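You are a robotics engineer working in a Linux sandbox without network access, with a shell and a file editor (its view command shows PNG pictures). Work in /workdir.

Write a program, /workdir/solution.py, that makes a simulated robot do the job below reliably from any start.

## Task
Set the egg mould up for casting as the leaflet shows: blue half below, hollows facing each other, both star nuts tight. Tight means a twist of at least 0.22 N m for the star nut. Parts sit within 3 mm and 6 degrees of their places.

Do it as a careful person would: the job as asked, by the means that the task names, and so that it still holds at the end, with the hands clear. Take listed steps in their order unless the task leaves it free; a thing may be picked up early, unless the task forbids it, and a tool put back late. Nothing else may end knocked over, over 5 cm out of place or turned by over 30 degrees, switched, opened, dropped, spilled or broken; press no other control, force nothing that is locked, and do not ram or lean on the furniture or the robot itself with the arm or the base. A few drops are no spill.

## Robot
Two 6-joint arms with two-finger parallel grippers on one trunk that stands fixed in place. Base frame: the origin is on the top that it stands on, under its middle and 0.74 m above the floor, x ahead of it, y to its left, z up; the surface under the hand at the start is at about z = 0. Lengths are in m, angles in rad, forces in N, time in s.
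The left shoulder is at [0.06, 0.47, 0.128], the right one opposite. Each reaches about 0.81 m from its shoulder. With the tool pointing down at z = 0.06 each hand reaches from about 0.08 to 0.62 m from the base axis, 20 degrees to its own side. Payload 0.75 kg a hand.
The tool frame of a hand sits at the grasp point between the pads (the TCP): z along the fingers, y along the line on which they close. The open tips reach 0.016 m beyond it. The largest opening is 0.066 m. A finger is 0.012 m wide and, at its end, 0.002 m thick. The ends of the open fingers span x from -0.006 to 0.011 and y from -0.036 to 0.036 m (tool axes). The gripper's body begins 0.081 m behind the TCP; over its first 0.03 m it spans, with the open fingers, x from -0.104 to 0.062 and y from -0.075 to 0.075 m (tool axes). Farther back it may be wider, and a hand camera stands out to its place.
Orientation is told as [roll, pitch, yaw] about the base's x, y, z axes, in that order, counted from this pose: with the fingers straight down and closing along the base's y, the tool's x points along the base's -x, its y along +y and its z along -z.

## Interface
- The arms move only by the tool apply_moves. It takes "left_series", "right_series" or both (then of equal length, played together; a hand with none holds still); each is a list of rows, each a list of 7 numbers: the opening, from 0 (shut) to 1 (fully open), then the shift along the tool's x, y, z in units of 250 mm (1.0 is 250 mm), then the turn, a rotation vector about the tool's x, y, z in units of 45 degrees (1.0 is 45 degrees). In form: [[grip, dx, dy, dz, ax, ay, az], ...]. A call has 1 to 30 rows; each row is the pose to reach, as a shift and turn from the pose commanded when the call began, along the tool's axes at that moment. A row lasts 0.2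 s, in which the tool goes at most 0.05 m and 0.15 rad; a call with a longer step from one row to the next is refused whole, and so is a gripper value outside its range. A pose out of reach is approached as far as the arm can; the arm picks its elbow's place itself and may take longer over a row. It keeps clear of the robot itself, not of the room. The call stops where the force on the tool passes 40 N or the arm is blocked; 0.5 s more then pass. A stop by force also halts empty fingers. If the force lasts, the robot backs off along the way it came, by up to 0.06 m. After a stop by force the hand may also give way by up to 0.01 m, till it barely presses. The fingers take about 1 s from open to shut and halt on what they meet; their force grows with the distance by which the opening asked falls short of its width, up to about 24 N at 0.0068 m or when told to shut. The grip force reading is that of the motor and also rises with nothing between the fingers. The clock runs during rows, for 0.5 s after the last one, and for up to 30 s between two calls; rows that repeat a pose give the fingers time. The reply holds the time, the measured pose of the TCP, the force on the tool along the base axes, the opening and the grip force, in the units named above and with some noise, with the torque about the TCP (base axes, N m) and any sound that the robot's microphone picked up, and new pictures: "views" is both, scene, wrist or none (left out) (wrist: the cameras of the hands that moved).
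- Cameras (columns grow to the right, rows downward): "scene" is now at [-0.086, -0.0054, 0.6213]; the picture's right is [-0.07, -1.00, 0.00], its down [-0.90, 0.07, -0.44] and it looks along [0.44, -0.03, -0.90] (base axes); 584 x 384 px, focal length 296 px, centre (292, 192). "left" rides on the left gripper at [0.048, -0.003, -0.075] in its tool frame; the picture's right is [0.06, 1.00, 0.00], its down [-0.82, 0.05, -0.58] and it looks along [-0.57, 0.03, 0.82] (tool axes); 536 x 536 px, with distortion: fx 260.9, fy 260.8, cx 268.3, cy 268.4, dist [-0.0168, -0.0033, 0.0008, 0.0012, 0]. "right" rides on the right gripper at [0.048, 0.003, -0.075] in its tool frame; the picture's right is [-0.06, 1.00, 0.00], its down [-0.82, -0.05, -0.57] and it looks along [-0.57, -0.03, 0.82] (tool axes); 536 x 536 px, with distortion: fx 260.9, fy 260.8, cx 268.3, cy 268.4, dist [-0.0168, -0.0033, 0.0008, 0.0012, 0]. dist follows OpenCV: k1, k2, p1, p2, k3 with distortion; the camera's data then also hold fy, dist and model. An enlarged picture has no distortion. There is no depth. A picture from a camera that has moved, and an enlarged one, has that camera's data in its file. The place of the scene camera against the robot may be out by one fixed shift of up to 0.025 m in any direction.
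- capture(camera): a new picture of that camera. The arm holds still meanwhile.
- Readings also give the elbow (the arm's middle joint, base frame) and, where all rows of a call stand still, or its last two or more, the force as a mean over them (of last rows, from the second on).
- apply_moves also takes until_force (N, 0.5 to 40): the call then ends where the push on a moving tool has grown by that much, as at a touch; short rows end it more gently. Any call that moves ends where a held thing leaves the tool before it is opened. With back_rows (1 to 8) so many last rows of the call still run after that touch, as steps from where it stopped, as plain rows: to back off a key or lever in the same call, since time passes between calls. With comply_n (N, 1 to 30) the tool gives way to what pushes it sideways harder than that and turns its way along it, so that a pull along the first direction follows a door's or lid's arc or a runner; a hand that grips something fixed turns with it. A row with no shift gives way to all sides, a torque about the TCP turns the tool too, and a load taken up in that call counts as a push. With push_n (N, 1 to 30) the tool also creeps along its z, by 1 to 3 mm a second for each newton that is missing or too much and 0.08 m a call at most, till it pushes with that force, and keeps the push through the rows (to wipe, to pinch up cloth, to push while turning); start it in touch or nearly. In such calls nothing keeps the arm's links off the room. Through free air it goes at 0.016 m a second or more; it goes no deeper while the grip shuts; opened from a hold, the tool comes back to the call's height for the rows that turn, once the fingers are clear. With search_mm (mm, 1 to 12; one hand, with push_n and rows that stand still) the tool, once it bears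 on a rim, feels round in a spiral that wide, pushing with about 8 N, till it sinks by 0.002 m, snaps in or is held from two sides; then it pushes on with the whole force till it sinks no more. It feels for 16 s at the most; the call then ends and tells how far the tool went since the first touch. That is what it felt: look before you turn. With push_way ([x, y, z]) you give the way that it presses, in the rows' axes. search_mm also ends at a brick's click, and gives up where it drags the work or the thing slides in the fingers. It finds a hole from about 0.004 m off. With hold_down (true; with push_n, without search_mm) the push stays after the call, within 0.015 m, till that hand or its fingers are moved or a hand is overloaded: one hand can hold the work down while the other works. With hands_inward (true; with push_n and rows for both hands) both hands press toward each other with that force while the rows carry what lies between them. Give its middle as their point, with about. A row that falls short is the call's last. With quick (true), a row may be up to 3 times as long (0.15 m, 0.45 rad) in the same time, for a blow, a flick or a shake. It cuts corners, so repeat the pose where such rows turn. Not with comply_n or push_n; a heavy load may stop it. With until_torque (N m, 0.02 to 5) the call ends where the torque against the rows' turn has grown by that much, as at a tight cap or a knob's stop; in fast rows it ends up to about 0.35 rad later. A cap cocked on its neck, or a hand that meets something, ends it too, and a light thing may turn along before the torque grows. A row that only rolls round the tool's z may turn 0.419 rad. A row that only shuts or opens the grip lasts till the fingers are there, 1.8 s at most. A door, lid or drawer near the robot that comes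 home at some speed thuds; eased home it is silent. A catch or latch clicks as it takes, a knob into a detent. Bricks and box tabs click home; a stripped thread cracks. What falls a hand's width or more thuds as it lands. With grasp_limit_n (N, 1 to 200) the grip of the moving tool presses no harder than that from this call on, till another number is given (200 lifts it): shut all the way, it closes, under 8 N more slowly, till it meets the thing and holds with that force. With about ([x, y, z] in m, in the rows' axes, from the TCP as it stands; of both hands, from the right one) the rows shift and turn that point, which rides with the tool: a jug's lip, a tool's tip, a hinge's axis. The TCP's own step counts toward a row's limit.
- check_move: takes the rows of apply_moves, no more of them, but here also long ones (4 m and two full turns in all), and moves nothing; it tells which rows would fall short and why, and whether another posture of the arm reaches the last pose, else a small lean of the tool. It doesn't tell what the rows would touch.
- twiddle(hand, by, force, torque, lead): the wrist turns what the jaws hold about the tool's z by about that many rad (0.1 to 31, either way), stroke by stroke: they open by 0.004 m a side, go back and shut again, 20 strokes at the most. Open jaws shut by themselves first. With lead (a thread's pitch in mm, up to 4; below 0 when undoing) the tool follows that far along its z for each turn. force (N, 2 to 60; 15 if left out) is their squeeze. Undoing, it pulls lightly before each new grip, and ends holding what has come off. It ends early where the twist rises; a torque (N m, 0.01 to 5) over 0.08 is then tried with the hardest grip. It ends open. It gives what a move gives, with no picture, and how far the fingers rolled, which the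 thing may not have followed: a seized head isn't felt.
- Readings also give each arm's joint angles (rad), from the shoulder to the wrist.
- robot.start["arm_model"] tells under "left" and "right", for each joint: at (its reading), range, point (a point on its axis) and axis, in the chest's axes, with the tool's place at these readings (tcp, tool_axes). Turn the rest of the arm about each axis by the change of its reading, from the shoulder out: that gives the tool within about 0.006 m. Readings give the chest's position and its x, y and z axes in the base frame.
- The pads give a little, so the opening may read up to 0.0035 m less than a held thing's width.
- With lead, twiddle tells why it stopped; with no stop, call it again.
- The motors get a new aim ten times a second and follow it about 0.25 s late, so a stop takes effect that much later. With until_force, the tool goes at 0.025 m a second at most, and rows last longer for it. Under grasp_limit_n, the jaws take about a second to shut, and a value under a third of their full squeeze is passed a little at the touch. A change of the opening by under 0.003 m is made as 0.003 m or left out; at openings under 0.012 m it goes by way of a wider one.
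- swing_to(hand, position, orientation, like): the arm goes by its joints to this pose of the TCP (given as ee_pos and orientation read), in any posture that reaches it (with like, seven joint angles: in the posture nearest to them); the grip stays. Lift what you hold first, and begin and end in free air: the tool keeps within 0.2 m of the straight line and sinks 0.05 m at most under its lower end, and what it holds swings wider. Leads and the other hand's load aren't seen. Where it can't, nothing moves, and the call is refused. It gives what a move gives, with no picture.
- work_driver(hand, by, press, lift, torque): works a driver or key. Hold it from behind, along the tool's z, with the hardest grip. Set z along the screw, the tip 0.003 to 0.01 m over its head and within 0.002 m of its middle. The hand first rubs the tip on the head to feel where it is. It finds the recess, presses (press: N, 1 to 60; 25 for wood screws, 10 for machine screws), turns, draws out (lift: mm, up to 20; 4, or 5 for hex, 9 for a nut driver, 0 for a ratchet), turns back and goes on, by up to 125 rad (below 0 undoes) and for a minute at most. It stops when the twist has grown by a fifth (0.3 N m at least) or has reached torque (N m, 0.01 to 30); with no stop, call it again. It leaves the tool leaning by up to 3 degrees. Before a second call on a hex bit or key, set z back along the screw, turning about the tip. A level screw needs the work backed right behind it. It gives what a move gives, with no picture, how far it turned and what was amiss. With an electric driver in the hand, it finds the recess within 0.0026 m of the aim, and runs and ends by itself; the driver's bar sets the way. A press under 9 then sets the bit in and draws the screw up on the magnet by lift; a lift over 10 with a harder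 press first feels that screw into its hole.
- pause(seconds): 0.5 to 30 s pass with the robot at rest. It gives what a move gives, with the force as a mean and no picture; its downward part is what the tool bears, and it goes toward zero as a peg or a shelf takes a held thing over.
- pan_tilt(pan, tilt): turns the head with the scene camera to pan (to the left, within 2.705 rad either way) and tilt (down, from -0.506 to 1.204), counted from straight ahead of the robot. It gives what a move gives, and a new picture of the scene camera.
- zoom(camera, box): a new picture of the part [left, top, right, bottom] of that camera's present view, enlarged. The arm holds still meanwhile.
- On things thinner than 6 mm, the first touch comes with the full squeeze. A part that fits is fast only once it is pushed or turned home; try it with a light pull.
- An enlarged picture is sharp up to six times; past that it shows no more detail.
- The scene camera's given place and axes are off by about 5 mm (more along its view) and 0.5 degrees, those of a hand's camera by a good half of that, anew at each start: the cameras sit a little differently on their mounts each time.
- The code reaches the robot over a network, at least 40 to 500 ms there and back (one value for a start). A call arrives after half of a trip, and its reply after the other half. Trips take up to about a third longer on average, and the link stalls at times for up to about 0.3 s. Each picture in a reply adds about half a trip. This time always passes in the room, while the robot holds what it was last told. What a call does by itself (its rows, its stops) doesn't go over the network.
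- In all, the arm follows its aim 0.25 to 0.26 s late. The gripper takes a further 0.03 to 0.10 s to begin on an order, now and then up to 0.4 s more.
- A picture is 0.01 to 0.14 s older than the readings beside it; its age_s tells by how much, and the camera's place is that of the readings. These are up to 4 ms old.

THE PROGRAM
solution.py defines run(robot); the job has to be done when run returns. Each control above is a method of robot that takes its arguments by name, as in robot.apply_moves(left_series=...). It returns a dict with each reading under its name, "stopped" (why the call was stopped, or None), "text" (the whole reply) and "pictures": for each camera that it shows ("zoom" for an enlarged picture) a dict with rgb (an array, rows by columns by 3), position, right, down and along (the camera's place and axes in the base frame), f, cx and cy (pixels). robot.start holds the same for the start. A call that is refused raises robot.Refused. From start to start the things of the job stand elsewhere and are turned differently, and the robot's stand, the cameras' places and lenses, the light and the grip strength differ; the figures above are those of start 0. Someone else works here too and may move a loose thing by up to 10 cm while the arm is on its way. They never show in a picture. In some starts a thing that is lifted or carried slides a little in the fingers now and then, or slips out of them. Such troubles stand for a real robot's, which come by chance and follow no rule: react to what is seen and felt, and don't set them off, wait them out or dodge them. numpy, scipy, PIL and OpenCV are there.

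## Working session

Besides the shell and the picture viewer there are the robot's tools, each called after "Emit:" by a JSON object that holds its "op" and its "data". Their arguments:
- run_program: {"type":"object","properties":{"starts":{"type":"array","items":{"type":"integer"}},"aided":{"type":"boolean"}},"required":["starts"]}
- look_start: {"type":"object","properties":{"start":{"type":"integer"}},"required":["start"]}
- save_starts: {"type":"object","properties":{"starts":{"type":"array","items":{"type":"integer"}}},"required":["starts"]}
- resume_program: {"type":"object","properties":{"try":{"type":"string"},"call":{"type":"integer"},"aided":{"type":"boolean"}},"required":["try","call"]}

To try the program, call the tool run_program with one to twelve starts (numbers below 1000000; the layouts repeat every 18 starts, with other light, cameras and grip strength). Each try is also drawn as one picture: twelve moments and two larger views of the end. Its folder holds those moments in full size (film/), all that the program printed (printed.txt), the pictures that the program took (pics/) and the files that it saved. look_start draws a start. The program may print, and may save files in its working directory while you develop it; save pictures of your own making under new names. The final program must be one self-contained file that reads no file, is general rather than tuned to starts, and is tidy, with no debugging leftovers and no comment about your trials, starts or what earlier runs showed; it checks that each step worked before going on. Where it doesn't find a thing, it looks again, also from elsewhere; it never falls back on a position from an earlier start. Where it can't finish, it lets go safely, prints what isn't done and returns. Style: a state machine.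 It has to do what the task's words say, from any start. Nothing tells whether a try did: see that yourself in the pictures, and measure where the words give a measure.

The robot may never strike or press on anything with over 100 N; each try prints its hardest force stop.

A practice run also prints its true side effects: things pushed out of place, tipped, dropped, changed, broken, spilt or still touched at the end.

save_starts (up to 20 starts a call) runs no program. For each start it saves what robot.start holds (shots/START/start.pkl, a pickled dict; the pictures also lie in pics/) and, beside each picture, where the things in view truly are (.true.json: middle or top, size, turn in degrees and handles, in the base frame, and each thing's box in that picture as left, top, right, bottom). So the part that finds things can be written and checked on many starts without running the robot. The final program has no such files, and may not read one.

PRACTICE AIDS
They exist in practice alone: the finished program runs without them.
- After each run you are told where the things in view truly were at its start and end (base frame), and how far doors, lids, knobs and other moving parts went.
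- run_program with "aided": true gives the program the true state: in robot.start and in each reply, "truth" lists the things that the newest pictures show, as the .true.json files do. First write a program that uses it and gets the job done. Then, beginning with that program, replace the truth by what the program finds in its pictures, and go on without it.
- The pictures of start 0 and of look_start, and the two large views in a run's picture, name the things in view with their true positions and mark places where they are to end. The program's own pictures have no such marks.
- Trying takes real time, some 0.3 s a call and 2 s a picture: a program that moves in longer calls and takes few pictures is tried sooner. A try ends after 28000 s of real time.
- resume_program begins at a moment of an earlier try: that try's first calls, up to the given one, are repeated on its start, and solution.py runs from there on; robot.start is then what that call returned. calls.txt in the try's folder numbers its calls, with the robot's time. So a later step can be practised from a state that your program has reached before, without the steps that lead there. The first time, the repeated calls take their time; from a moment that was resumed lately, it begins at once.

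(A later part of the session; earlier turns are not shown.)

```bash
cd /workdir && cat src/c_fit.py src/d_kin.py src/e_parts.py
```

```text
# ---------------------------------------------------------------- pictures and edge fitting

class View:
    """A picture with its lens. Points are given in the camera's axes: right, down, along."""

    def __init__(self, picture):
        self.rgb = np.asarray(picture["rgb"])[..., :3]
        self.f = np.array([picture["f"], picture.get("fy") or picture["f"]], float)
        self.centre = np.array([picture["cx"], picture["cy"]]) - 0.5
        self.dist = np.array(picture.get("dist", np.zeros(5)), float)
        axes = np.array([picture["right"], picture["down"], picture["along"]], float).T
        self.given = pose(picture["position"], Rotation.from_matrix(axes).as_matrix())
        self.size = np.array(self.rgb.shape[1::-1])
        self.smooth = cv2.GaussianBlur(self.rgb.astype(np.float32), (0, 0), 0.9)
        self.fields = {}

    def project(self, points):
        points = np.asarray(points)
        xy = np.clip(points[..., :2] / np.maximum(points[..., 2:], 1e-4), -2, 2)
        x, y = xy[..., 0], xy[..., 1]
        k1, k2, p1, p2, k3 = self.dist
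        r2 = np.minimum(x * x + y * y, 3)
        radial = 1 + r2 * (k1 + r2 * (k2 + r2 * k3))
        bent = np.stack([x * radial + 2 * p1 * x * y + p2 * (r2 + 2 * x * x),
                         y * radial + 2 * p2 * x * y + p1 * (r2 + 2 * y * y)], -1)
        return bent * self.f + self.centre

    def rays(self, pixels):
        plain = (np.asarray(pixels, float).reshape(-1, 1, 2) - self.centre) / self.f
        xy = cv2.undistortPoints(plain, np.eye(3), self.dist).reshape(-1, 2)
        return np.c_[xy, np.ones(len(xy))]

    def within(self, pixels, border):
        return ((pixels > border) & (pixels < self.size - 1 - border)).all(-1)

    def field(self, blur):
        """Thin edges as (cos, sin) of twice their direction, blurred so that a clear line peaks at 1."""
        if None not in self.fields:
            soft = cv2.GaussianBlur(self.smooth, (0, 0), 0.9)
            gx, gy = (cv2.Sobel(soft, cv2.CV_32F, *order) / 8 for order in ((1, 0), (0, 1)))
            c, s = (gx * gx - gy * gy).mean(2), 2 * (gx * gy).mean(2)
            power = np.hypot(c, s) + 1e-6
            angle = np.arctan2(s, c) / 2
            x, y = np.meshgrid(*(np.arange(n, dtype=np.float32) for n in self.size))
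            dx, dy = np.cos(angle), np.sin(angle)
            ridge = ((power >= cv2.remap(power, x + dx, y + dy, cv2.INTER_LINEAR))
                     & (power >= cv2.remap(power, x - dx, y - dy, cv2.INTER_LINEAR)))
            self.faint = max(1.0, 3.5 * np.sqrt(np.median(power)))
            weight = ridge / (power + self.faint ** 2)
            self.fields[None] = np.dstack([c * weight, s * weight]).astype(np.float32)
        if blur not in self.fields:
            step = max(1, blur // 2)
            small = cv2.resize(self.fields[None], None, fx=1 / step, fy=1 / step, interpolation=cv2.INTER_AREA)
            self.fields[blur] = cv2.GaussianBlur(small, (0, 0), blur / step) * blur * 2.5, step
        return self.fields[blur]

    def edges_near(self, pixels, normals, reach):
        """Offset (px) and clearness (0 to 1) of the likeliest edge along each normal."""
        self.field(1)
        steps = np.arange(-np.ceil(reach) - 2, np.ceil(reach) + 2.1, 0.5)
        line = pixels[:, None] + normals[:, None] * steps[:, None]
        side = (normals[:, ::-1] * (-1, 1))[:, None]
        colour = sum(sample(self.smooth, line + side * k) for k in (-1.5, 0, 1.5)) / 3
        slope = np.sqrt(np.square(colour[:, 2:] - colour[:, :-2]).mean(2))
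        before, here, after = slope[:, :-2], slope[:, 1:-1], slope[:, 2:]
        steps = steps[2:-2]
        clear = here ** 2 / (here ** 2 + (1.5 * self.faint) ** 2) * ((here >= before) & (here > after))
        best = (clear * here ** 0.3 * np.exp(-(steps / reach) ** 2)).argmax(1)
        a, b, c = (m[np.arange(len(best)), best] for m in (before, here, after))
        fine = np.clip(0.5 * (a - c) / np.minimum(a - 2 * b + c, -1e-6), -0.5, 0.5) * 0.5
        return steps[best] + fine, clear[np.arange(len(best)), best]


def sample(image, pixels):
    pixels = pixels.astype(np.float32)
    return cv2.remap(image, pixels[..., 0], pixels[..., 1], cv2.INTER_LINEAR, borderMode=cv2.BORDER_REPLICATE)


def visible_edges(body, blockers):
    """Edge points and tangents of a body, a list of (solid, pose), seen from the origin past the blockers."""
    points, tangents = [], []
    for solid, T in body:
        p, t = solid.edges(inv(T)[:3, 3])
        points.append(carry(T, p))
        tangents.append(t @ T[:3, :3].T)
    points, tangents = np.vstack(points), np.vstack(tangents)
    for solid, T, margin in [(s, T, -0.15 * MM) for s, T in body] + list(blockers):
        back = inv(T)
        keep = ~hidden(solid, carry(back, points), back[:3, 3], margin)
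        points, tangents = points[keep], tangents[keep]
    return points, tangents


class Trace:
    """The edge points of a body that one view shows, and how a nudge of the body moves them in it."""

    def __init__(self, view, points, tangents, origin, border=4):
        pixels = view.project(points)
        keep = view.within(pixels, border) & (points[:, 2] > 0.01)
        points, tangents, self.pixels = points[keep], tangents[keep], pixels[keep]
        along = unit(view.project(points + tangents * 1e-4) - self.pixels)
        self.view, self.points, self.normals = view, points, along[:, ::-1] * (-1, 1)
        self.scale = view.f[0] / points[:, 2]
        moves = [np.broadcast_to(e, points.shape) for e in np.eye(3)] + [np.cross(e, points - origin) for e in np.eye(3)]
        self.flow = np.stack([(view.project(points + m * 1e-5) - self.pixels) / 1e-5 for m in moves], -1)
        self.across = np.einsum("nk,nkd->nd", self.normals, self.flow)

    def scores(self, nudges, blur):
        """For each nudge, the summed agreement of the moved points with the picture's edges."""
        field, step = self.view.field(int(2 ** np.clip(np.round(np.log2(blur * np.median(self.scale))), 0, 5)))
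        pixels = self.pixels + (nudges @ self.flow.reshape(-1, 6).T).reshape(len(nudges), -1, 2)
        nx, ny = self.normals.T
        agreement = (sample(field, (pixels + 0.5) / step - 0.5) * np.c_[nx * nx - ny * ny, 2 * nx * ny]).sum(-1)
        return np.clip(agreement, -0.2, 0.8).sum(1)


class Fit:
    """The pose of a body in the camera's axes, fitted to the edges in pictures taken from one place.

    body: (solid, pose in the body) pairs; blockers: (solid, pose in the camera's axes, margin).
    Results: pose, information (without the prior's), support (the share of edge points found),
    count (of edge points in sight) and surprise (the distance from the guess, in deviations).
    """

    def __init__(self, views, body, guess, prior, blockers=(), search=True):
        self.views, self.body, self.guess, self.blockers = views, body, guess, blockers
        self.prior = prior + spread(*[1e-5] * 3, *[1e-4] * 3)
        self.stiffness = np.linalg.inv(self.prior)
        self.pose, self.information, self.support, self.count, self.surprise = guess, np.zeros((6, 6)), 0.0, 0, 0.0
        seen = self.outline(guess)
        starts = self.search(seen) if search and self.traces(seen, guess) else [guess]
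        results = [r for r in (self.refine(T) for T in starts) if r]
        if results:
            _, self.pose, self.information, self.support, self.count = max(results, key=lambda r: r[0])
            d = gap(self.pose, guess)
            self.surprise = np.sqrt(d @ self.stiffness @ d)

    def outline(self, T):
        points, tangents = visible_edges([(s, T @ place) for s, place in self.body], self.blockers)
        return carry(inv(T), points), tangents @ T[:3, :3]

    def traces(self, seen, T, thin=1):
        points, tangents = carry(T, seen[0][::thin]), seen[1][::thin] @ T[:3, :3].T
        return [t for t in (Trace(v, points, tangents, T[:3, 3]) for v in self.views) if len(t.pixels) >= 6]

    def search(self, seen):
        """Annealed random search over the prior; returns a few distinct starting poses."""
        traces = self.traces(seen, self.guess, 1 + len(seen[0]) // 160) or self.traces(seen, self.guess)
        total = sum(len(t.pixels) for t in traces)
        moves = np.vstack([t.across / t.scale[:, None] for t in traces])
        metric = moves.T @ moves / total
        blur = max(0.4 * np.sqrt(np.trace(metric @ self.prior)), 0.3 * MM)
        finest = max(0.3 * MM, 1.2 / max(np.median(t.scale) for t in traces))
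        rng = np.random.default_rng(0)
        cloud = 1.3 * rng.standard_normal((1500, 6)) @ np.linalg.cholesky(self.prior).T
        while True:
            score = sum(t.scores(cloud, blur) for t in traces) / total
            score -= 0.002 * np.einsum("ni,ij,nj->n", cloud, self.stiffness, cloud)
            ranked, leaders = cloud[np.argsort(-score)[:300]], []
            while len(ranked) and len(leaders) < (3 if blur <= finest else 10):
                leaders.append(ranked[0])
                d = ranked - ranked[0]
                ranked = ranked[np.einsum("ni,ij,nj->n", d, metric, d) > (1.5 * blur) ** 2]
            if blur <= finest:
                return [nudge(self.guess, d) for d in leaders]
            local = np.linalg.cholesky(np.linalg.inv(self.stiffness + metric / (0.6 * blur) ** 2))
            cloud = np.vstack([leaders] + [d + rng.standard_normal((500 // (k + 2), 6)) @ local.T
                                           for k, d in enumerate(leaders)])
            blur = max(blur * 0.6, finest)

    def refine(self, T):
        for k, reach in enumerate((1.5, 1.0, 0.7, 0.5, 0.4, 0.4)):
            if k % 3 == 0:
                seen = self.outline(T)
            rows, offsets, clear, noise = [], [], [], []
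            for t in self.traces(seen, T):
                offset, c = t.view.edges_near(t.pixels, t.normals, max(reach * MM * np.median(t.scale), 1 + reach * 1.5))
                rows.append(t.across)
                offsets.append(offset)
                clear.append(c)
                noise.append(np.hypot(0.3, 0.08 * MM * t.scale))
            if not rows:
                return None
            noise, clear = np.concatenate(noise), np.concatenate(clear)
            A, b = np.vstack(rows) / noise[:, None], np.concatenate(offsets) / noise
            share = min(1.0, 25 / len(b))           # neighbouring points share their errors
            d, drift = np.zeros(6), gap(T, self.guess)
            for width in (5, 3, 2, 1.5):
                weight = clear / (1 + ((b - A @ d) / (width * max(1, reach / 0.5))) ** 2) ** 2
                information = (A.T * weight) @ A * share
                d = np.linalg.solve(information + self.stiffness, (A.T * weight) @ b * share - self.stiffness @ drift)
            T = nudge(T, d)
        found = np.sum(np.minimum(1, 1.5 * clear) * np.exp(-((b - A @ d) / 3) ** 2))
        drift = gap(T, self.guess)
        return found / (len(b) + 15) - 0.002 * drift @ self.stiffness @ drift, T, information, found / len(b), len(b)


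# ---------------------------------------------------------------- arm kinematics

def turned(axis, angles):
    """Rotation matrices about y (axis 1) or z (axis 2) for an array of angles."""
    c, s = np.cos(angles), np.sin(angles)
    R = np.zeros(np.shape(angles) + (3, 3))
    i, j = (axis + 1) % 3, (axis + 2) % 3
    R[..., axis, axis], R[..., i, i], R[..., j, j], R[..., i, j], R[..., j, i] = 1, c, c, -s, s
    return R


class Chain:
    """Waist, shoulder, elbow and a three-axis wrist; both arms are counted like the right one."""

    def __init__(self, model, chest):
        point, at = np.array(model["point"]), np.array(model["at"])
        self.shoulder = point[1] + chest
        self.upper, self.fore = norm(point[3] - point[1]), norm(point[5] - point[3])
        self.hand = norm(np.array(model["tcp"]) - point[5])
        elbow, wrist = (unit(v) for v in (point[3] - point[1], point[5] - point[3]))
        self.crook = at[3] - np.arccos(elbow @ wrist)
        self.limits = np.delete(model["range"], 2, 0).T + [[0.08], [-0.08]]
        self.limits[0, [0, 2, 3, 4]] = -2.0, self.crook + 0.45, -1.7, 0.3     # clear of singular postures
        self.limits[1, [0, 3]] = 2.0, 1.7

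    def links(self, q):
        """Elbow and wrist points and tool poses for joint angles of any leading shape."""
        q = np.moveaxis(np.asarray(q, float), -1, 0)
        waist = turned(2, q[0])
        elbow = self.shoulder + self.upper * (waist @ turned(1, q[1] + self.crook))[..., 2]
        fore = waist @ turned(1, q[1] + q[2])
        wrist = elbow + self.fore * fore[..., 2]
        T = np.zeros(q.shape[1:] + (4, 4))
        T[..., :3, :3] = fore @ turned(2, q[3]) @ turned(1, q[4]) @ turned(2, q[5])
        T[..., :3, 3], T[..., 3, 3] = wrist + self.hand * T[..., :3, 2], 1
        return elbow, wrist, T

    def tool(self, q):
        return self.links(q)[2]

    def joints(self, T):
        w = T[..., :3, 3] - self.hand * T[..., :3, 2] - self.shoulder
        a, b, d = self.upper, self.fore, norm(w)
        waist = np.arctan2(w[..., 1], w[..., 0])
        lean = np.arctan2(norm(w[..., :2]), w[..., 2]) - np.arccos(np.clip((a * a + d * d - b * b) / (2 * a * d), -1, 1))
        bend = np.arccos(np.clip((d * d - a * a - b * b) / (2 * a * b), -1, 1))
        R = np.swapaxes(turned(2, waist) @ turned(1, lean + bend), -1, -2) @ T[..., :3, :3]
        return np.stack([waist, lean - self.crook, bend + self.crook, np.arctan2(R[..., 1, 2], R[..., 0, 2]),
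                         np.arccos(np.clip(R[..., 2, 2], -1, 1)), np.arctan2(R[..., 2, 1], -R[..., 2, 0])], -1)

    def room(self, q):
        """How far (rad) the joint nearest to its limit is from it; below 0 is out of reach."""
        return np.minimum(q - self.limits[0], self.limits[1] - q).min(-1)


# ---------------------------------------------------------------- the parts of the set (sizes in mm)

ORIGIN = np.eye(4)
TIP = 16 * MM           # from the TCP to the finger ends
FULL_OPENING = 66 * MM


def lying(height, middle, slope=0.0):
    """A turned part on its side along x, its top towards +x, with a point of its axis over the origin."""
    return pose((0, 0, height * MM), rot((0, np.pi / 2 - slope * DEG, 0))) @ pose((0, 0, -middle * MM))


class Grip:
    """A way to hold a part: the tool's pose in the part's axes, leaning about the line of closing."""

    def __init__(self, width, pinch, depth, lean, along=0, offset=3.0, cost=0.0, final=True, endwise=False):
        R = rot((np.pi / 2, 0, 0)) @ DOWN if endwise else rot((0, lean * DEG, 0)) @ DOWN
        self.width, self.cost, self.final = width * MM, cost, final
        self.pinch = np.array([offset * MM, 0, TIP - depth * MM])
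        self.tool = pose(np.array([along, 0, pinch]) * MM - R @ self.pinch, R)


def grips(width, pinch, room, leans, fallen=False, **more):
    """Grips at several leans, each as deep as the room under the pinch lets the finger ends go."""
    tilts = [(90 - abs(lean) if fallen else abs(lean)) * DEG for lean in leans]
    return [Grip(width, pinch, min(8.0, (room - 5 * np.sin(t)) / np.cos(t)), lean, **more) for lean, t in zip(leans, tilts)]


def bar_grips(width, pinch, room):
    return [g for along in (0, -20, 20) for g in grips(width, pinch, room, LEANS, along=along, cost=abs(along) / 15)]


class Kind:
    """A sort of thing. Its origin is the middle of its underside as it sits in the set, its length along x.

    colour: brightness, red over blue and green over both, as logarithms against the table, and their tolerances.
    rests: the ways it can lie on the table. folds: how many turns about z look alike, 0 for all.
    face: the solid that shows the colour.
    """

    def __init__(self, name, solids, colour=None, grips=(), rests=(ORIGIN,), folds=2, face=None):
        self.name, self.colour, self.grips, self.rests, self.folds = name, colour, grips, rests, folds
        self.body, self.face = [(solid, ORIGIN) for solid in solids], face or solids[0]
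        self.low, self.high = np.min([s.low for s in solids], 0), np.max([s.high for s in solids], 0)
        self.height, self.middle = self.high[2], (self.low + self.high) / 2
        self.radius = norm(self.high - self.middle)
        self.points = np.vstack([s.points for s in solids])
        self.turns = np.array([flat(0, 0, a) for a in np.linspace(0, 2 * np.pi, folds or 24, endpoint=False)])

    def distance(self, p):
        return np.min([solid.distance(p) for solid, _ in self.body], 0)


def both(*holes):
    return [(side * x, 0, diameter) for x, diameter in holes for side in (-1, 1)]


LEANS = (0, -10, 10, -20, 20, -30, 30)
SLANTS = (-55, 55, -45, 45, -35, 35)
WOOD = (0.0, 0.65, 0.08), (0.3, 0.2, 0.1)
STUD = [(3.9, 18), (3.9, 95), (2.9, 97)]

BASE = Kind("base", [Slab(300, 110, 18, 8.4, both((74, 11)))] + [Lathe(STUD, at=(x, 0), rings=[2]) for x in (-118, 118)],
            ((0.38, 0.06, 0.0), (0.16, 0.12, 0.08)))
BLOCK = Kind("pin block", [Slab(190, 100, 24, 6, [(x, y, d) for x, d in ((-68, 11), (-8, 6.5), (60, 12.3)) for y in (-27, 27)])],
             WOOD, folds=1)
GUIDE = Kind("guide pin", [Lathe([(3.7, 0), (5, 2.5), (5, 49.5), (3.7, 52)], rings=[0, 3])], None,
             grips(10, 42, 20, LEANS) + grips(10, 38, 4, SLANTS, True) + grips(10, 26, 4, (-90, 90), True, final=False),
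             [lying(5, 26)], folds=0)
BLUE = Kind("blue half", [Slab(170, 44, 22, 3.6, both((74, 10.4)))], ((0.1, -0.65, 0.11), (0.35, 0.25, 0.15)),
            bar_grips(44, 11, 8))
PINK = Kind("pink half", [Slab(170, 44, 22, 3.6, both((74, 10.4), (53, 5.4), (24, 11.4)))],
            ((0.2, 0.33, -0.27), (0.35, 0.22, 0.13)), bar_grips(44, 11, 8))
JACKET = Kind("jacket", [Slab(183, 57, 21, 4.4, window=(171, 45))], ((0.42, 0.12, 0.02), (0.2, 0.17, 0.08)),
              bar_grips(57, 11, 8))
PLATE = Kind("clamp plate", [Slab(270, 50, 10, 7.1, both((118, 8.7), (53, 5.4), (24, 11.6)))], WOOD, bar_grips(50, 5, 3.5))
SPACER = Kind("spacer", [Lathe([(12, 0), (12, 9)], [(4.5, 0), (4.5, 9)])], ((-0.05, 1.2, 0.03), (0.3, 0.35, 0.14)),
              grips(24, 4.5, 3, LEANS), folds=0)
NUT = Kind("star nut", [Lathe([(16.4, 3.7), (16.4, 17)], [(4.35, 3.7), (4.35, 17)], lobes=1.24),
                        Lathe([(9, 0), (9, 3.7)], [(4.35, 0), (4.35, 3.7)], rings=[])], ((-0.8, 0.03, 0.0), (0.42, 0.2, 0.1)),
           grips(31, 10.5, 7, [0], offset=0.0) + grips(31, 10.5, 7, LEANS[1:], final=False), folds=6)
CORE = Kind("core pin", [Lathe([(7, 30), (7, 45), (6, 46)], rings=[0, 1]), Lathe([(1.3, 0), (2.5, 2), (2.5, 30)], rings=[0])],
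            ((-0.35, 1.05, -0.45), (0.45, 0.45, 0.18)),
            grips(14, 38, 5.5, SLANTS, True) + grips(14, 38, 5.5, (-90, 90, -75, 75, -105, 105), True, final=False)
            + [Grip(46, 23, 3.4, 0, cost=1.5, final=False, endwise=True)],
            [lying(7, 38), lying(10, 38, -28)], folds=0)
SPOUT = Kind("spout", [Lathe([(4.8, 0), (5.5, 1), (5.5, 16), (9, 16.01), (9, 19), (17, 36), (17, 50)],
                             [(3.5, 0), (3.5, 16), (7, 19), (15, 36), (15, 50)], rings=[0, 6])],
             ((-0.5, 1.6, 0.6), (0.8, 0.6, 0.25)), grips(34, 43, 6, LEANS), folds=0)
LEAFLET = Kind("leaflet", [Wire([[(-0.21, -0.008, 0.001), (0.21, -0.008, 0.001)]]
                                + [[(x, -0.008, 0), (x, 0.02, 0.05)] for x in (-0.21, 0.21)])],
               ((0.5, 0.08, 0.0), (0.22, 0.18, 0.08)), folds=1, face=Slab(420, 16, 1, 1))
LEAFLET_STAND = Hull([(x, y, z) for x in (-0.21, 0.21) for y, z in ((-0.008, 0), (0.138, 0.266), (0.28, 0))])
```

```bash
cd /workdir && cat src/f_belief.py src/g_arm.py
```

```text
# ---------------------------------------------------------------- what is known, and how well

def lever(start, end):
    """Turns a nudge about one point into the same motion about another."""
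    J = np.eye(6)
    J[:3, 3:] = np.cross(np.eye(3), end - start).T
    return J


def axes(R):
    return np.kron(np.eye(2), R)


def doubt(across, up, tilt, spin):
    """A pose's covariance from deviations in mm and degrees."""
    return spread(across * MM, across * MM, up * MM, tilt * DEG, tilt * DEG, spin * DEG)


class Belief:
    """One Kalman filter over the poses of all things and the errors of the arms and the head."""

    def __init__(self):
        self.items, self.cov = [], np.zeros((0, 0))

    def add(self, item):
        item.rows = slice(len(self.cov), len(self.cov) + 6)
        self.items.append(item)
        self.cov = np.pad(self.cov, (0, 6))
        return item

    def matrix(self, links):
        H = np.zeros((6, len(self.cov)))
        for item, J in links:
            H[:, item.rows] += J
        return H

    def derive(self, item, T, cov, links=()):
        """Gives the item a new pose whose error follows the linked items', with cov on top."""
        H = self.matrix(links)
        cross = H @ self.cov
        self.cov[item.rows], self.cov[:, item.rows] = cross, cross.T
        self.cov[item.rows, item.rows] = cross @ H.T + cov
        item.pose = T

    def loosen(self, item, cov):
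        self.cov[item.rows, item.rows] += cov

    def variance(self, links):
        H = self.matrix(links)
        return H @ self.cov @ H.T

    def absorb(self, links, noise, fit):
        H = self.matrix(links)
        cross = self.cov @ H.T
        gain = cross @ np.linalg.inv(np.eye(6) + fit.information @ (H @ cross + noise))
        step = gain @ (fit.information + fit.stiffness) @ gap(fit.pose, fit.guess)
        self.cov -= gain @ fit.information @ cross.T
        self.cov = (self.cov + self.cov.T) / 2
        for item in self.items:
            item.pose = nudge(item.pose, step[item.rows])


class Error:
    """How far a true pose is from the one reported."""

    def __init__(self, belief, cov):
        belief.derive(belief.add(self), ORIGIN, cov)

    def value(self):
        return gap(self.pose, ORIGIN)


class Thing:
    """Its pose is in the base frame, or in the tool's axes while an arm holds it; None while it is not found."""

    def __init__(self, belief, kind):
        self.kind, self.arm, self.seat, self.found = kind, None, None, False
        belief.derive(belief.add(self), ORIGIN, np.zeros((6, 6)))

    def place(self):
        return self.arm.tool() @ self.pose if self.arm else self.pose

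    def middle(self):
        return carry(self.place(), self.kind.middle)

    def about_middle(self, cov, T=None):
        """A covariance meant for the thing's middle, as one for its origin; a round thing gets no spin."""
        T = self.pose if T is None else T
        J = lever(carry(T, self.kind.middle), T[:3, 3])
        if not self.kind.folds:
            J[3:, 3:] -= np.outer(T[:3, 2], T[:3, 2])
        return J @ cov @ J.T


class Eye:
    """A picture, the place it was taken from, and the errors that this place depends on."""

    def __init__(self, view, place, errors, pivot, arm=None, blockers=()):
        self.view, self.place, self.errors, self.pivot = view, place, errors, pivot
        self.arm, self.blockers = arm, list(blockers)

    def sight(self, thing):
        """The thing's pose in the camera's axes, and how it moves with the belief's items."""
        if thing.arm is self.arm is not None:
            back = inv(self.arm.mount)
            return back @ thing.pose, [(thing, axes(back[:3, :3]))]
        back, T = inv(self.place()), thing.place()
        turn = axes(back[:3, :3])
        return back @ T, [(thing, turn)] + [(e, -turn @ lever(self.pivot, T[:3, 3])) for e in self.errors]

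    def in_front(self, thing, T, others):
        """The solids that may hide a thing whose pose in the camera's axes is T."""
        centre, found = carry(T, thing.kind.middle), list(self.blockers)
        for other in others:
            if other is not thing and other.found:
                B = self.sight(other)[0]
                c = carry(B, other.kind.middle)
                nearest = centre * np.clip(c @ centre / (centre @ centre), 0, 1)
                if norm(c - nearest) < other.kind.radius + thing.kind.radius:
                    found += [(solid, B, (1.5 if other.arm else -0.3) * MM) for solid, _ in other.kind.body]
        return found

# ---------------------------------------------------------------- an arm

BLADE = np.array([(8.9, 0, 16.4), (-1.1, -0.2, 15.5), (8.9, 1, 16.4), (-1.1, 1, 15.5), (19, 27, -38), (-21, 27, -38),
                  (19, 5.5, -38), (-23.4, 6.1, -45), (-23, 7.5, -61), (-23, 27, -61), (19, 6, -61), (19, 27, -61)]) * MM
KNUCKLE = np.array([(x, y, z) for y in (5, 27) for x, z in
                    ((19, -40), (27, -46), (29, -52), (27, -59), (15, -80), (-20, -80), (-20, -60))]) * MM
FINGER_LINES = np.array([(8.88, 0.19, 16.33), (-1.1, -0.17, 15.46), (-23.45, 6.17, -45), (16.37, 20.02, -24)]) * MM
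FINGER_HULLS = [(Hull(corners * (1, side, 1)), side) for corners in (BLADE, KNUCKLE) for side in (1, -1)]


class Trouble(Exception):
    """A step did not work."""


class Arm:
    """Moves one arm against the friction of its joints and keeps track of where its hand truly is."""

    LOCAL = doubt(2.0, 2.0, 0.7, 0.7)       # the part of the reading's error that changes with the posture

    def __init__(self, robot, hand, belief):
        self.robot, self.hand, self.belief = robot, hand, belief
        self.chain = Chain(robot.start["arm_model"][hand], robot.start["chest position"])
        self.fixed, self.local = Error(belief, doubt(4, 4, 3, 3)), Error(belief, self.LOCAL)
        self.take(robot.start)
        self.aim, self.seen_at, self.width = self.rest_aim(self.q), self.q, FULL_OPENING
        self.mount = inv(self.read) @ View(robot.start["pictures"][hand]).given
        self.mount_known, self.load = False, None

    def take(self, reply):
        R = Rotation.from_euler("xyz", reply[self.hand + "_orientation"]).as_matrix() @ DOWN
        self.reply, self.read = reply, pose(reply[self.hand + "_ee_pos"], R)
        self.q, self.opening = self.chain.joints(self.read), reply[self.hand + "_opening"]
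        return reply

    # -- true and read poses

    def likeness(self, q):
        return np.exp(-0.5 * np.sum(np.square((q - self.seen_at) / (0.6, 0.6, 0.8, 1.0, 1.0, 1.5))))

    def error(self, q):
        return self.fixed.value() + self.likeness(q) * self.local.value()

    def tool(self):
        return nudge(self.read, self.error(self.q))

    def joints(self, T):
        """The joint readings at which the tool truly has the pose T."""
        return self.chain.joints(nudge(T, -self.error(self.chain.joints(T))))

    # -- friction

    def friction(self, q):
        """How far the aim must lie from each joint to bear its weight, and how much farther to make it slide."""
        out = norm(self.chain.tool(q)[:2, 3] - self.chain.shoulder[:2])
        return (np.array([0, 7.3 - 57 * out, -7.5, 0, -1.5, 0]) * 1e-3,
                np.array([2.6, 31 * out + 0.5, 8.5, 3.3, 5.0, 3.3]) * 1e-3)

    def rest_aim(self, q):
        return self.chain.tool(q + self.friction(q)[0])

    def rows(self, aims):
        """Aims as rows from the present aim, with rows put in where a step is too long."""
        rows, last = [], self.aim
        for T in aims:
            d = gap(T, last)
            count = int(max(norm(d[:3]) / 0.047, norm(d[3:]) / 0.143)) + 1
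            for k in range(count):
                step = inv(self.aim) @ nudge(last, d * (k + 1) / count)
                rows.append([self.width / FULL_OPENING, *step[:3, 3] / 0.25, *rotvec(step[:3, :3]) / (np.pi / 4)])
            last = T
        return np.array(rows).tolist()

    def send(self, aims, views="none"):
        """Plays the aims in as many calls as they need; gives the reason if one is stopped."""
        while aims:
            count = len(aims)
            while len(rows := self.rows(aims[:count])) > 30:
                count -= 1
            last = count == len(aims)
            self.take(self.robot.apply_moves(**{self.hand + "_series": rows}, views=views if last else "none"))
            if self.reply["stopped"]:
                self.aim = self.read
                return self.reply["stopped"]
            self.aim, aims = aims[count - 1], aims[count:]

    def play(self, path, press=False, views="none"):
        """Goes through the joint angles. Unless it is to press, it then eases off to where friction holds it still."""
        aims, lead, last = [], np.zeros(6), self.q
        for q in path:
            sag, band = self.friction(q)
            moving = np.abs(q - last) > 4e-4
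            lead, last = np.where(moving, np.sign(q - last), lead), np.where(moving, q, last)
            aims.append(self.chain.tool(q + sag + lead * band))
        aims += aims[-1:] if press else aims[-1:] * 2 + [self.rest_aim(path[-1])]
        stopped = self.send(aims, views)
        if stopped:
            raise Trouble(f"the {self.hand} arm was stopped: {stopped}")
        if not press:
            self.aim = self.rest_aim(self.q)

    def line(self, T, step=0.02, **options):
        """Goes straight to the true pose T."""
        start = self.tool()
        d = gap(T, start)
        count = int(max(norm(d[:3]) / step, norm(d[3:]) / (4 * step))) + 1
        path = [self.joints(nudge(start, d * (k + 1) / count)) for k in range(count)]
        if self.chain.room(np.array(path)).min() < -0.07 - max(0, -self.chain.room(self.q)):
            raise Trouble(f"a move is out of the {self.hand} arm's reach")
        self.play(path, **options)

    def miss(self, T, points):
        """How far points of the tool are from where the pose T would have them, sideways and in height."""
        d = carry(self.tool(), points) - carry(T, points)
        return norm(d[:, :2]).max(), np.abs(d[:, 2]).max()

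    def settle(self, T, points, across, up=2 * MM, tries=4):
        for _ in range(tries):
            sideways, height = self.miss(T, points)
            if sideways < across and height < up:
                break
            self.line(T)

    def fingers(self, width, views="none"):
        self.width = float(np.clip(width, 0, FULL_OPENING))
        return self.send([self.aim], views)

    # -- the hand's camera

    def eye(self):
        picture = self.reply.get("pictures", {}).get(self.hand)
        if picture is None:
            self.reply = self.robot.capture(camera=self.hand)
            picture = self.reply["pictures"][self.hand]
        view, self.reply = View(picture), {"stopped": None}
        if not self.mount_known and self.load is None:
            self.calibrate(view)
        keep = self.likeness(self.q)
        self.belief.derive(self.local, nudge(ORIGIN, keep * self.local.value()),
                           (1 - keep ** 2) * self.LOCAL + doubt(0.3, 0.3, 0.08, 0.08), [(self.local, keep * np.eye(6))])
        self.seen_at, read = self.q, self.read
        blockers = [(hull, inv(self.mount) @ pose((0, side * self.opening / 2, 0)), 1.5 * MM) for hull, side in FINGER_HULLS]
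        return Eye(view, lambda: nudge(read, self.fixed.value() + self.local.value()) @ self.mount,
                   [self.fixed, self.local], read[:3, 3], self, blockers)

    def calibrate(self, view):
        """Finds how the camera sits on the hand from the fingers' edges in its picture."""
        corners = [(FINGER_LINES + (0, self.opening / 2, 0)) * (1, side, 1) for side in (1, -1)]
        body = [(Wire([c[list(ends)] for c in corners for ends in ((0, 1), (1, 2), (0, 3))]), ORIGIN)]
        guess = inv(self.mount)
        J = lever(np.zeros(3), guess[:3, 3])
        fit = Fit([view], body, guess, J @ doubt(3, 3, 0.3, 0.3) @ J.T)
        if fit.support > 0.5:
            self.mount, self.mount_known = inv(fit.pose), fit.support > 0.7
```

```bash
cd /workdir && cat src/h_bench.py; cat dev/util.py dev/fake.py dev/t15.py dev/sv.py
```

```text
# ---------------------------------------------------------------- the bench and the things on it

MAST = Lathe([(52, 0), (52, 8), (44, 9), (44, 25), (27, 26), (27, 450)], rings=[])
SHOULDER = Lathe([(107, 0), (107, 10), (84, 11), (84, 150), (60, 200)], rings=[])
CELL = 2 * MM
GRID = np.dstack(np.meshgrid(np.arange(-0.06, 0.8, CELL), np.arange(-0.66, 0.6, CELL), indexing="ij"))


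def stitch(pictures):
    """One view from enlarged pictures that were taken from one place."""
    f = pictures[0]["f"]
    low = np.min([np.array([-p["cx"], -p["cy"]]) * f / p["f"] for p in pictures], 0)
    high = np.max([(p["rgb"].shape[1::-1] - np.array([p["cx"], p["cy"]])) * f / p["f"] for p in pictures], 0)
    size = np.round(high - low).astype(int)
    canvas = np.zeros((size[1], size[0], 3), np.uint8)
    for p in pictures:
        k = f / p["f"]
        M = np.array([[k, 0, -low[0] - 0.5 - k * (p["cx"] - 0.5)], [0, k, -low[1] - 0.5 - k * (p["cy"] - 0.5)]])
        cv2.warpAffine(np.ascontiguousarray(p["rgb"][..., :3]), M, tuple(size), canvas, cv2.INTER_CUBIC, cv2.BORDER_TRANSPARENT)
    return View({**pictures[0], "rgb": canvas, "cx": -low[0], "cy": -low[1]})


class Plan:
    """The head's picture as seen from straight above, with colours counted against the table's."""

    def __init__(self, eye):
        self.eye = eye
        light = np.log(eye.view.smooth + 6)
        middle = (np.abs(GRID - (0.3, 0)) < (0.22, 0.35)).all(-1)
        light -= np.median(self.flatten(light, 0)[middle], 0)
        r, g, b = light.transpose(2, 0, 1)
        self.tones = np.dstack([(r + g + b) / 3, r - b, g - (r + b) / 2])

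    def flatten(self, image, level):
        points = np.dstack([GRID, np.full(GRID.shape[:2], level)])
        return sample(image, self.eye.view.project(carry(inv(self.eye.place()), points)))

    def likeness(self, colour, level):
        off = np.square((self.flatten(self.tones, level) - colour[0]) / colour[1]).sum(-1)
        return (1 / (1 + off ** 3)).astype(np.float32)

    def spots(self, kind, rest, count):
        """Where the kind's colour fills its outline best: (score, x, y, heading)."""
        face = carry(rest, [kind.face.low, kind.face.high])
        standing = rest[2, 2] > 0.9
        level = face[1, 2] - 0.5 * MM if standing else face[:, 2].mean()
        like = self.likeness(kind.colour, level)
        apart = int((0.5 * level + 4 * MM) / CELL)
        half = int(norm(kind.face.high - kind.face.low) / 2 / CELL) + apart + 5
        patch = np.dstack(np.meshgrid(*[np.arange(-half, half + 1) * CELL] * 2, [level], indexing="ij")).reshape(-1, 3)
        headings = np.arange(0, np.pi, 10 * CELL / (half * CELL) / 4) if isinstance(kind.face, Slab) else [0.0]
        best, turn = np.zeros_like(like), np.zeros_like(like)
        for a in headings:
            inside = kind.face.distance(carry(inv(flat(0, 0, a) @ rest), patch)).reshape(2 * half + 1, -1) < 0
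            away = cv2.distanceTransform(np.uint8(~inside), cv2.DIST_L2, 3)
            ring = (away > apart) & (away <= apart + 4)
            score = cv2.filter2D(like, -1, np.float32(inside / inside.sum() - ring / ring.sum()), borderType=cv2.BORDER_CONSTANT)
            best, turn = np.maximum(best, score), np.where(score > best, a, turn)
        for _ in range(count):
            i, j = np.unravel_index(best.argmax(), best.shape)
            if best[i, j] > 0.2:
                yield best[i, j], *GRID[i, j], turn[i, j]
            best[norm(GRID - GRID[i, j]) < 20 * MM] = 0


class Bench:
    """Finds the things, keeps their poses up to date, and tells how near a hand comes to them."""

    STOCK = (LEAFLET, BLUE, PINK, BASE, BLOCK, PLATE, JACKET, JACKET, GUIDE, GUIDE,
             SPOUT, SPOUT, SPACER, SPACER, NUT, NUT, CORE, CORE)

    def __init__(self, robot):
        self.robot, self.belief = robot, Belief()
        self.arms = [Arm(robot, hand, self.belief) for hand in HANDS]
        self.head = Error(self.belief, doubt(13, 13, 0.7, 0.7))
        self.things = [Thing(self.belief, kind) for kind in self.STOCK]
        self.base, self.block, self.leaflet = (self.all(kind)[0] for kind in (BASE, BLOCK, LEAFLET))
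        self.wall, self.bare = GRID[-1, 0, 0], np.zeros(GRID.shape[:2], bool)

    def all(self, kind):
        return [thing for thing in self.things if thing.kind is kind]

    # -- single things in a picture

    def fit(self, eye, thing, slack=None):
        """Fits the thing in the picture, allowing for what is not known and for the slack in its pose."""
        guess, links = eye.sight(thing)
        prior = 1.5 * self.belief.variance(links) + thing.about_middle(doubt(0.5, 0.5, 0.2, 0.2), guess)
        if slack is not None:
            prior += links[0][1] @ thing.about_middle(slack) @ links[0][1].T
        return Fit([eye.view], thing.kind.body, guess, prior, eye.in_front(thing, guess, self.things))

    def accept(self, eye, thing, fit, slack=None):
        if slack is not None:
            self.belief.loosen(thing, thing.about_middle(slack))
        noise = thing.about_middle(doubt(0.08, 0.15, 0.05, 0.03), fit.guess)
        self.belief.absorb(eye.sight(thing)[1], noise, fit)

    def observe(self, eye, thing, slack=None, least=0.45):
        """Updates the thing's pose from the picture; false if it does not show there."""
        fit = self.fit(eye, thing, slack)
        seen = fit.support > least and fit.count >= 20 and fit.surprise < 5
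        if seen:
            self.accept(eye, thing, fit, slack)
        return seen

    # -- the whole table from the head

    def head_eye(self, pan=0.0, tilt=0.95):
        whole = View(self.robot.pan_tilt(pan=pan, tilt=tilt)["pictures"]["scene"])
        self.belief.loosen(self.head, doubt(0.3, 0.3, 0.1, 0.1))
        corners = whole.project(carry(inv(whole.given), np.pad(GRID[::20, ::20].reshape(-1, 2), ((0, 0), (0, 1)))))
        low, high = corners.min(0).clip(0), np.minimum(corners.max(0), whole.size)
        size = whole.size * 3 // 8
        starts = [np.linspace(a, b - n, int(np.ceil((b - a) / n))).astype(int) for a, b, n in zip(low, high, size)]
        view = stitch([self.robot.zoom(camera="scene", box=[int(v) for v in (x, y, *size + (x, y))])["pictures"]["zoom"]
                       for x in starts[0] for y in starts[1]])
        return self.as_eye(view)

    def as_eye(self, view):
        return Eye(view, lambda: nudge(view.given, self.head.value()), [self.head], view.given[:3, 3])

    def suppose(self, eye, thing, T, cov):
        """Puts the thing where the picture suggests; an error in the camera's place slides it along the table."""
        ray = T[:3, 3] - eye.place()[:3, 3]
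        slide = np.diag([1.0, 1, 1, 0, 0, 1])
        slide[:3, 2] -= ray / ray[2]
        J = slide @ lever(eye.pivot, T[:3, 3])
        self.belief.derive(thing, T, thing.about_middle(cov, T), [(error, J) for error in eye.errors])

    def guesses(self, plan, kind):
        """Poses that a thing of this kind may have, each with its covariance and its score for colour."""
        if kind is GUIDE:
            for y in (-27, 27) if self.block.found else ():
                yield self.block.pose @ pose(np.array([-68, y, 4]) * MM), doubt(0.7, 0.5, 1.2, 0), 1.0
            return
        for rest in kind.rests:
            standing, level = rest[2, 2] > 0.9, abs(rest[2, 2]) < 0.05
            for score, x, y, heading in plan.spots(kind, rest, 3 + 2 * self.STOCK.count(kind)):
                if any(hidden(solid, carry(inv(T), [(x, y, 0.01)]), carry(inv(T), plan.eye.place()[:3, 3]), 0)[0]
                       for solid, T in self.fixtures()):
                    continue
                turns = np.arange(0, 360, 20) if not standing else {0: [0], 1: [0, 180], 2: [0], 6: [0, 15, 30, 45]}[kind.folds]
                cov = doubt(10 if kind is LEAFLET else 3, 0.2, 0.15 if standing else 1 if level else 6,
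                            8 if len(turns) > 2 else 1.5)
                for turn in turns:
                    yield flat(x, y, heading + turn * DEG) @ rest, cov, min(1.0, 2 * score)

    def locate(self, eye, thing, guesses):
        """Takes the guess that fits the picture best and that no other thing of the kind has taken."""
        taken = [other.middle() for other in self.all(thing.kind) if other.found]
        best = (0.0, None, None)
        for T, cov, colour in guesses:
            if colour > best[0] and all(norm(carry(T, thing.kind.middle) - c) > 15 * MM for c in taken):
                self.suppose(eye, thing, T, cov)
                fit = self.fit(eye, thing)
                best = max(best, (colour * fit.support * fit.count / (fit.count + 10), T, cov), key=lambda b: b[0])
        if best[0] > 0.35:
            self.suppose(eye, thing, *best[1:])
            thing.found = self.observe(eye, thing)
        return best[0]

    def survey(self, eye):
        """Confirms each loose thing where it was, and seeks those that are not there."""
        plan = Plan(eye)
        loose = [thing for thing in self.things if not thing.arm and not thing.seat]
        for thing in loose:
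            thing.found = thing.found and self.observe(eye, thing, doubt(1.5, 0.1, 0.1, 1), 0.55)
        for kind in dict.fromkeys(thing.kind for thing in loose if not thing.found):
            guesses = list(self.guesses(plan, kind))
            for thing in loose:
                if thing.kind is kind and not thing.found:
                    self.locate(eye, thing, guesses)
        table = plan.likeness(((-0.03, 0, 0), (0.3, 0.15, 0.08)), 0) > 0.5
        self.bare = cv2.medianBlur(np.uint8(table), 7) > 0
        self.wall = GRID[np.flatnonzero(self.bare[:, np.abs(GRID[0, :, 1]) < 0.45].mean(1) > 0.15)[-1], 0, 0]

    # -- obstacles

    def fixtures(self):
        found = [(MAST, ORIGIN)] + [(SHOULDER, flat(*arm.chain.shoulder[:2])) for arm in self.arms]
        return found + [(LEAFLET_STAND, self.leaflet.pose)] * self.leaflet.found

    def clearance(self, points, girth, ignore=(), table=True):
        """The least distance, up to 3 cm, from balls round the points to anything on the bench."""
        least = min(0.03, (self.wall - 0.01 - points[:, 0] - girth).min())
        if table:
            least = min(least, (points[:, 2] - girth).min() + 4 * MM)
        things = [(t.kind, t.pose) for t in self.things if t.found and not t.arm and t not in ignore]
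        for solid, T in self.fixtures() + things:
            p = carry(inv(T), points)
            near = (np.maximum(solid.low - p, p - solid.high).max(1) - girth) < least
            if near.any():
                least = min(least, (solid.distance(p[near]) - girth[near]).min())
        return least
import glob, json, pickle, sys, time
from PIL import Image
def load_src(upto='z'):
    code=''
    for f in sorted(glob.glob('/workdir/src/*.py')):
        if f.split('/')[-1][0] <= upto: code+=open(f).read()
    return code
def rundir(n): n=str(n).split(':'); return sorted(glob.glob(f'/workdir/runs/{int(n[0]):03d}_'+('start'+n[1] if len(n)>1 else '*')))[0]
def loadpic(path):
    d=json.load(open(path[:-4]+'.json')); d['rgb']=np.array(Image.open(path).convert('RGB')); return d
def pic(n,k,cam=''): return loadpic(sorted(glob.glob(f'{rundir(n)}/pics/{k:03d}_{cam}*.png'))[0])
def overlay(view, body, T, blockers=(), sc=2, img=None, col=(0,255,0)):
    if img is None: img=cv2.resize(view.rgb,None,fx=sc,fy=sc,interpolation=cv2.INTER_CUBIC)
    p,t=visible_edges([(s,T@pl) for s,pl in body],blockers)
    for u in view.project(p):
        u=(u+0.5)*sc-0.5
        if abs(u).max()<5000: cv2.circle(img,(int(u[0]*16),int(u[1]*16)),16,col,-1,cv2.LINE_AA,4)
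    return img
def tile(ims,cols,path='/workdir/tmp/a.png'):
    h=max(i.shape[0] for i in ims); w=max(i.shape[1] for i in ims)
    W=np.zeros((h*((len(ims)+cols-1)//cols),w*cols,3),np.uint8)
    for k,i in enumerate(ims): W[(k//cols)*h:(k//cols)*h+i.shape[0],(k%cols)*w:(k%cols)*w+i.shape[1]]=i
    Image.fromarray(W).save(path)
import numpy as np, cv2
np.set_printoptions(precision=4,suppress=True,linewidth=200)
def dimfit(make, dims, free, data, its=6, reach=(2.5,2,1.5,1,.7,.5), show=True):
    """data: list of [views, T, prior, blockers]"""
    from scipy.spatial import cKDTree
    dims=dict(dims)
    G=[d[1] for d in data]
    Ts=[Fit(d[0],make(**dims),d[1],d[2],d[3]).pose for d in data]
    for it in range(its):
        b0=make(**dims); bs=[make(**{**dims,k:dims[k]+0.01}) for k in free]
        n=len(free); H=np.eye(n)*0.1; g=np.zeros(n); keep=[]
        for (views,_,prior,bl),T,G0 in zip(data,Ts,G):
            p,t=visible_edges([(s,T@pl) for s,pl in b0],bl)
            trees=[]
            for b in bs:
                q=np.vstack([carry(T@pl,s.edges(inv(T@pl)[:3,3])[0]) for s,pl in b]); trees.append((q,cKDTree(q)))
            A=[];r=[];w=[]
            for v in views:
                tr=Trace(v,p,t,T[:3,3])
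                if len(tr.pixels)<5: continue
                rc=reach[min(it,len(reach)-1)]
                off,c=v.edges_near(tr.pixels,tr.normals,max(rc*MM*np.median(tr.scale),1.5+rc))
                D=np.stack([((v.project(q[k.query(tr.points)[1]])-tr.pixels)*tr.normals).sum(1)/0.01 for q,k in trees],1)
                D=np.where(np.abs(D)>3*tr.scale[:,None]*MM,0,D)
                nz=np.hypot(0.3,0.08*MM*tr.scale)
                A.append(np.c_[D,tr.across]/nz[:,None]); r.append(off/nz); w.append(c/(1+(off/nz/(6*rc))**2))
            A=np.vstack(A);r=np.concatenate(r);w=np.concatenate(w)*0.3
            Hh=(A.T*w)@A; gg=(A.T*w)@r; S=np.linalg.inv(prior); Hh[n:,n:]+=S; gg[n:]-=S@gap(T,G0)
            K=np.linalg.inv(Hh[n:,n:]); H+=Hh[:n,:n]-Hh[:n,n:]@K@Hh[n:,:n]; g+=gg[:n]-Hh[:n,n:]@K@gg[n:]; keep.append((K,gg[n:],Hh[n:,:n]))
        d=np.linalg.solve(H,g)
        for k,x in zip(free,d): dims[k]+=x
        Ts=[nudge(T,K@(a-B@d)) for T,(K,a,B) in zip(Ts,keep)]
    print({k:(round(float(dims[k]),2),round(float(s),2)) for k,s in zip(free,np.sqrt(np.diag(np.linalg.inv(H))))})
    return dims,Ts
def ori(r): 
    from scipy.spatial.transform import Rotation
    return Rotation.from_euler('xyz',r).as_matrix()@np.diag([-1.,1,-1])
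exec(open('/workdir/dev/sv.py').read().replace("load_src('e')","load_src(UPTO)").replace("def stitch","def stitch_old"))
class FakeRobot:
    class Refused(Exception): pass
    def __init__(s,n): s.start=pickle.load(open(f'/workdir/shots/{n%18}/start.pkl','rb'))
def report(b,n):
    tr=truth(n); s=''
    pairs=[]
    for t in b.things:
        c=[(norm(carry(T,k.middle)-t.middle()),T) for k,T in tr if k is t.kind]
        if not t.found: s+=f' MISSING {t.kind.name};'
        elif c: pairs.append((t,min(c,key=lambda x:x[0])[1]))
    A=np.array([t.middle()[:2] for t,T in pairs]); B=np.array([carry(T,t.kind.middle)[:2] for t,T in pairs])
    M,_=cv2.estimateAffinePartial2D(A*1e3,B*1e3); e=norm(A*1e3@M[:,:2].T+M[:,2]-B*1e3)
    for (t,T),x in zip(pairs,e):
        ang=np.degrees(np.arccos(np.clip(t.pose[:3,2]@T[:3,2],-1,1)))
        yaw=np.degrees(wrap(heading(t.pose)-heading(T),2*np.pi/t.kind.folds)) if t.kind.folds and t.kind is not NUT else 0
        if (x>2.5 or ang>5 or abs(yaw)>2) and len([1 for k,_ in tr if k is t.kind])==b.STOCK.count(t.kind): s+=f' {t.kind.name} off {x:.1f}mm {ang:.0f} {yaw:.0f};'
    return f'scale {np.hypot(*M[0,:2]):.4f} rms {np.sqrt(np.median(e**2)):.1f}'+s
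UPTO='h'; exec(open('/workdir/dev/fake.py').read())
np.set_printoptions(precision=3)
old=Bench.locate
def loc(s,eye,t,g):
    r=old(s,eye,t,g); sc.append(f'{t.kind.name[:3]}{r*100:.0f}'); return r
Bench.locate=loc
for n in [int(a) for a in sys.argv[1:]] or LAY:
    b=Bench(FakeRobot(n)); t0=time.time(); sc=[]
    b.survey(b.as_eye(sview(n)))
    print(n,f'{time.time()-t0:.1f}s',report(b,n),'wall',round(b.wall,3),'leaf',b.leaflet.pose[:2,3],round(np.degrees(heading(b.leaflet.pose))),' '.join(sc))
    pickle.dump([(t.pose,t.found) for t in b.things]+[b.wall,b.bare],open(f'/workdir/tmp/lay{n}.pkl','wb'))
exec(open('/workdir/dev/util.py').read()); exec(load_src('e'))
sys.path.insert(0,'/workdir/dev'); import lay
def stitch(pictures):
    first=pictures[0]; f=first['f']
    lo=np.min([np.array([-p['cx'],-p['cy']])*f/p['f'] for p in pictures],0); hi=np.max([(np.array(p['rgb'].shape[1::-1])-(p['cx'],p['cy']))*f/p['f'] for p in pictures],0)
    size=np.round(hi-lo).astype(int); canvas=np.zeros((size[1],size[0],3),np.uint8)
    for p in pictures:
        k=f/p['f']; M=np.array([[k,0,-lo[0]-.5-k*(p['cx']-.5)],[0,k,-lo[1]-.5-k*(p['cy']-.5)]])
        cv2.warpAffine(np.ascontiguousarray(p['rgb']),M,tuple(size),canvas,cv2.INTER_CUBIC,cv2.BORDER_TRANSPARENT)
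    return View({**first,'rgb':canvas,'cx':-lo[0],'cy':-lo[1]})
KN={'lower mould half':BLUE,'upper mould half':PINK,'clamp plate':PLATE,'guide pin':GUIDE,'mould jacket':JACKET,'spacer':SPACER,'core pin':CORE,'pouring spout':SPOUT,'star nut':NUT,'mould base':BASE,'pin block':BLOCK}
def tpose(t):
    k=KN[t['name']]; c=t['centre']; yaw=t['yaw']*DEG
    return flat(c[0],c[1],yaw,c[2])@pose(R=rot((t['tilt']*DEG,0,0)))@pose((0,0,-k.height/2 if k is not BASE else -.049))
def truth(n): return [(KN[t['name']],tpose(t)) for t in lay.things(n%18) if t['name'] in KN]
LAY=(0,1,3,4,5,6,9,12,13,15,16,17)
def sview(n): return stitch([pic(f'7:{n}',k) for k in range(4,10)])
```

```bash
cd /workdir && sed -i 's/        seen = fit.support > least and fit.count >= 20 and fit.surprise < 5/        seen = bool(fit.support > least and fit.count >= 20 and fit.surprise < 5)/' src/h_bench.py && timeout 550 python3 dev/t15.py 0 1 3 2>&1 | tail -20
```

```text
0 20.7s scale 0.9988 rms 1.3 MISSING pin block; MISSING guide pin; MISSING guide pin; MISSING spacer; MISSING spacer; jacket off 7.5mm 0 0; spout off 6.9mm 0 0; core pin off 24.5mm 122 0; wall 0.8 leaf [ 0.515 -0.039] -88 lea86 blu91 pin83 bas70 pin84 cla81 jac84 jac81 gui0 gui0 spo75 spo66 spa0 spa0 sta74 sta72 cor71 cor67
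1 25.8s scale 0.9994 rms 0.5 MISSING blue half; MISSING pink half; MISSING spout; MISSING spacer; core pin off 29.2mm 178 0; wall 0.8 leaf [ 0.555 -0.012] -90 lea87 blu87 pin93 bas81 pin89 cla80 jac78 jac77 gui67 gui66 spo78 spo42 spa83 spa0 sta81 sta75 cor67 cor53
3 21.9s scale 0.9985 rms 0.4 MISSING base; wall 0.8 leaf [0.516 0.025] -87 lea76 blu92 pin92 bas83 pin86 cla90 jac82 jac80 gui68 gui64 spo83 spo77 spa82 spa81 sta81 sta76 cor69 cor62
```

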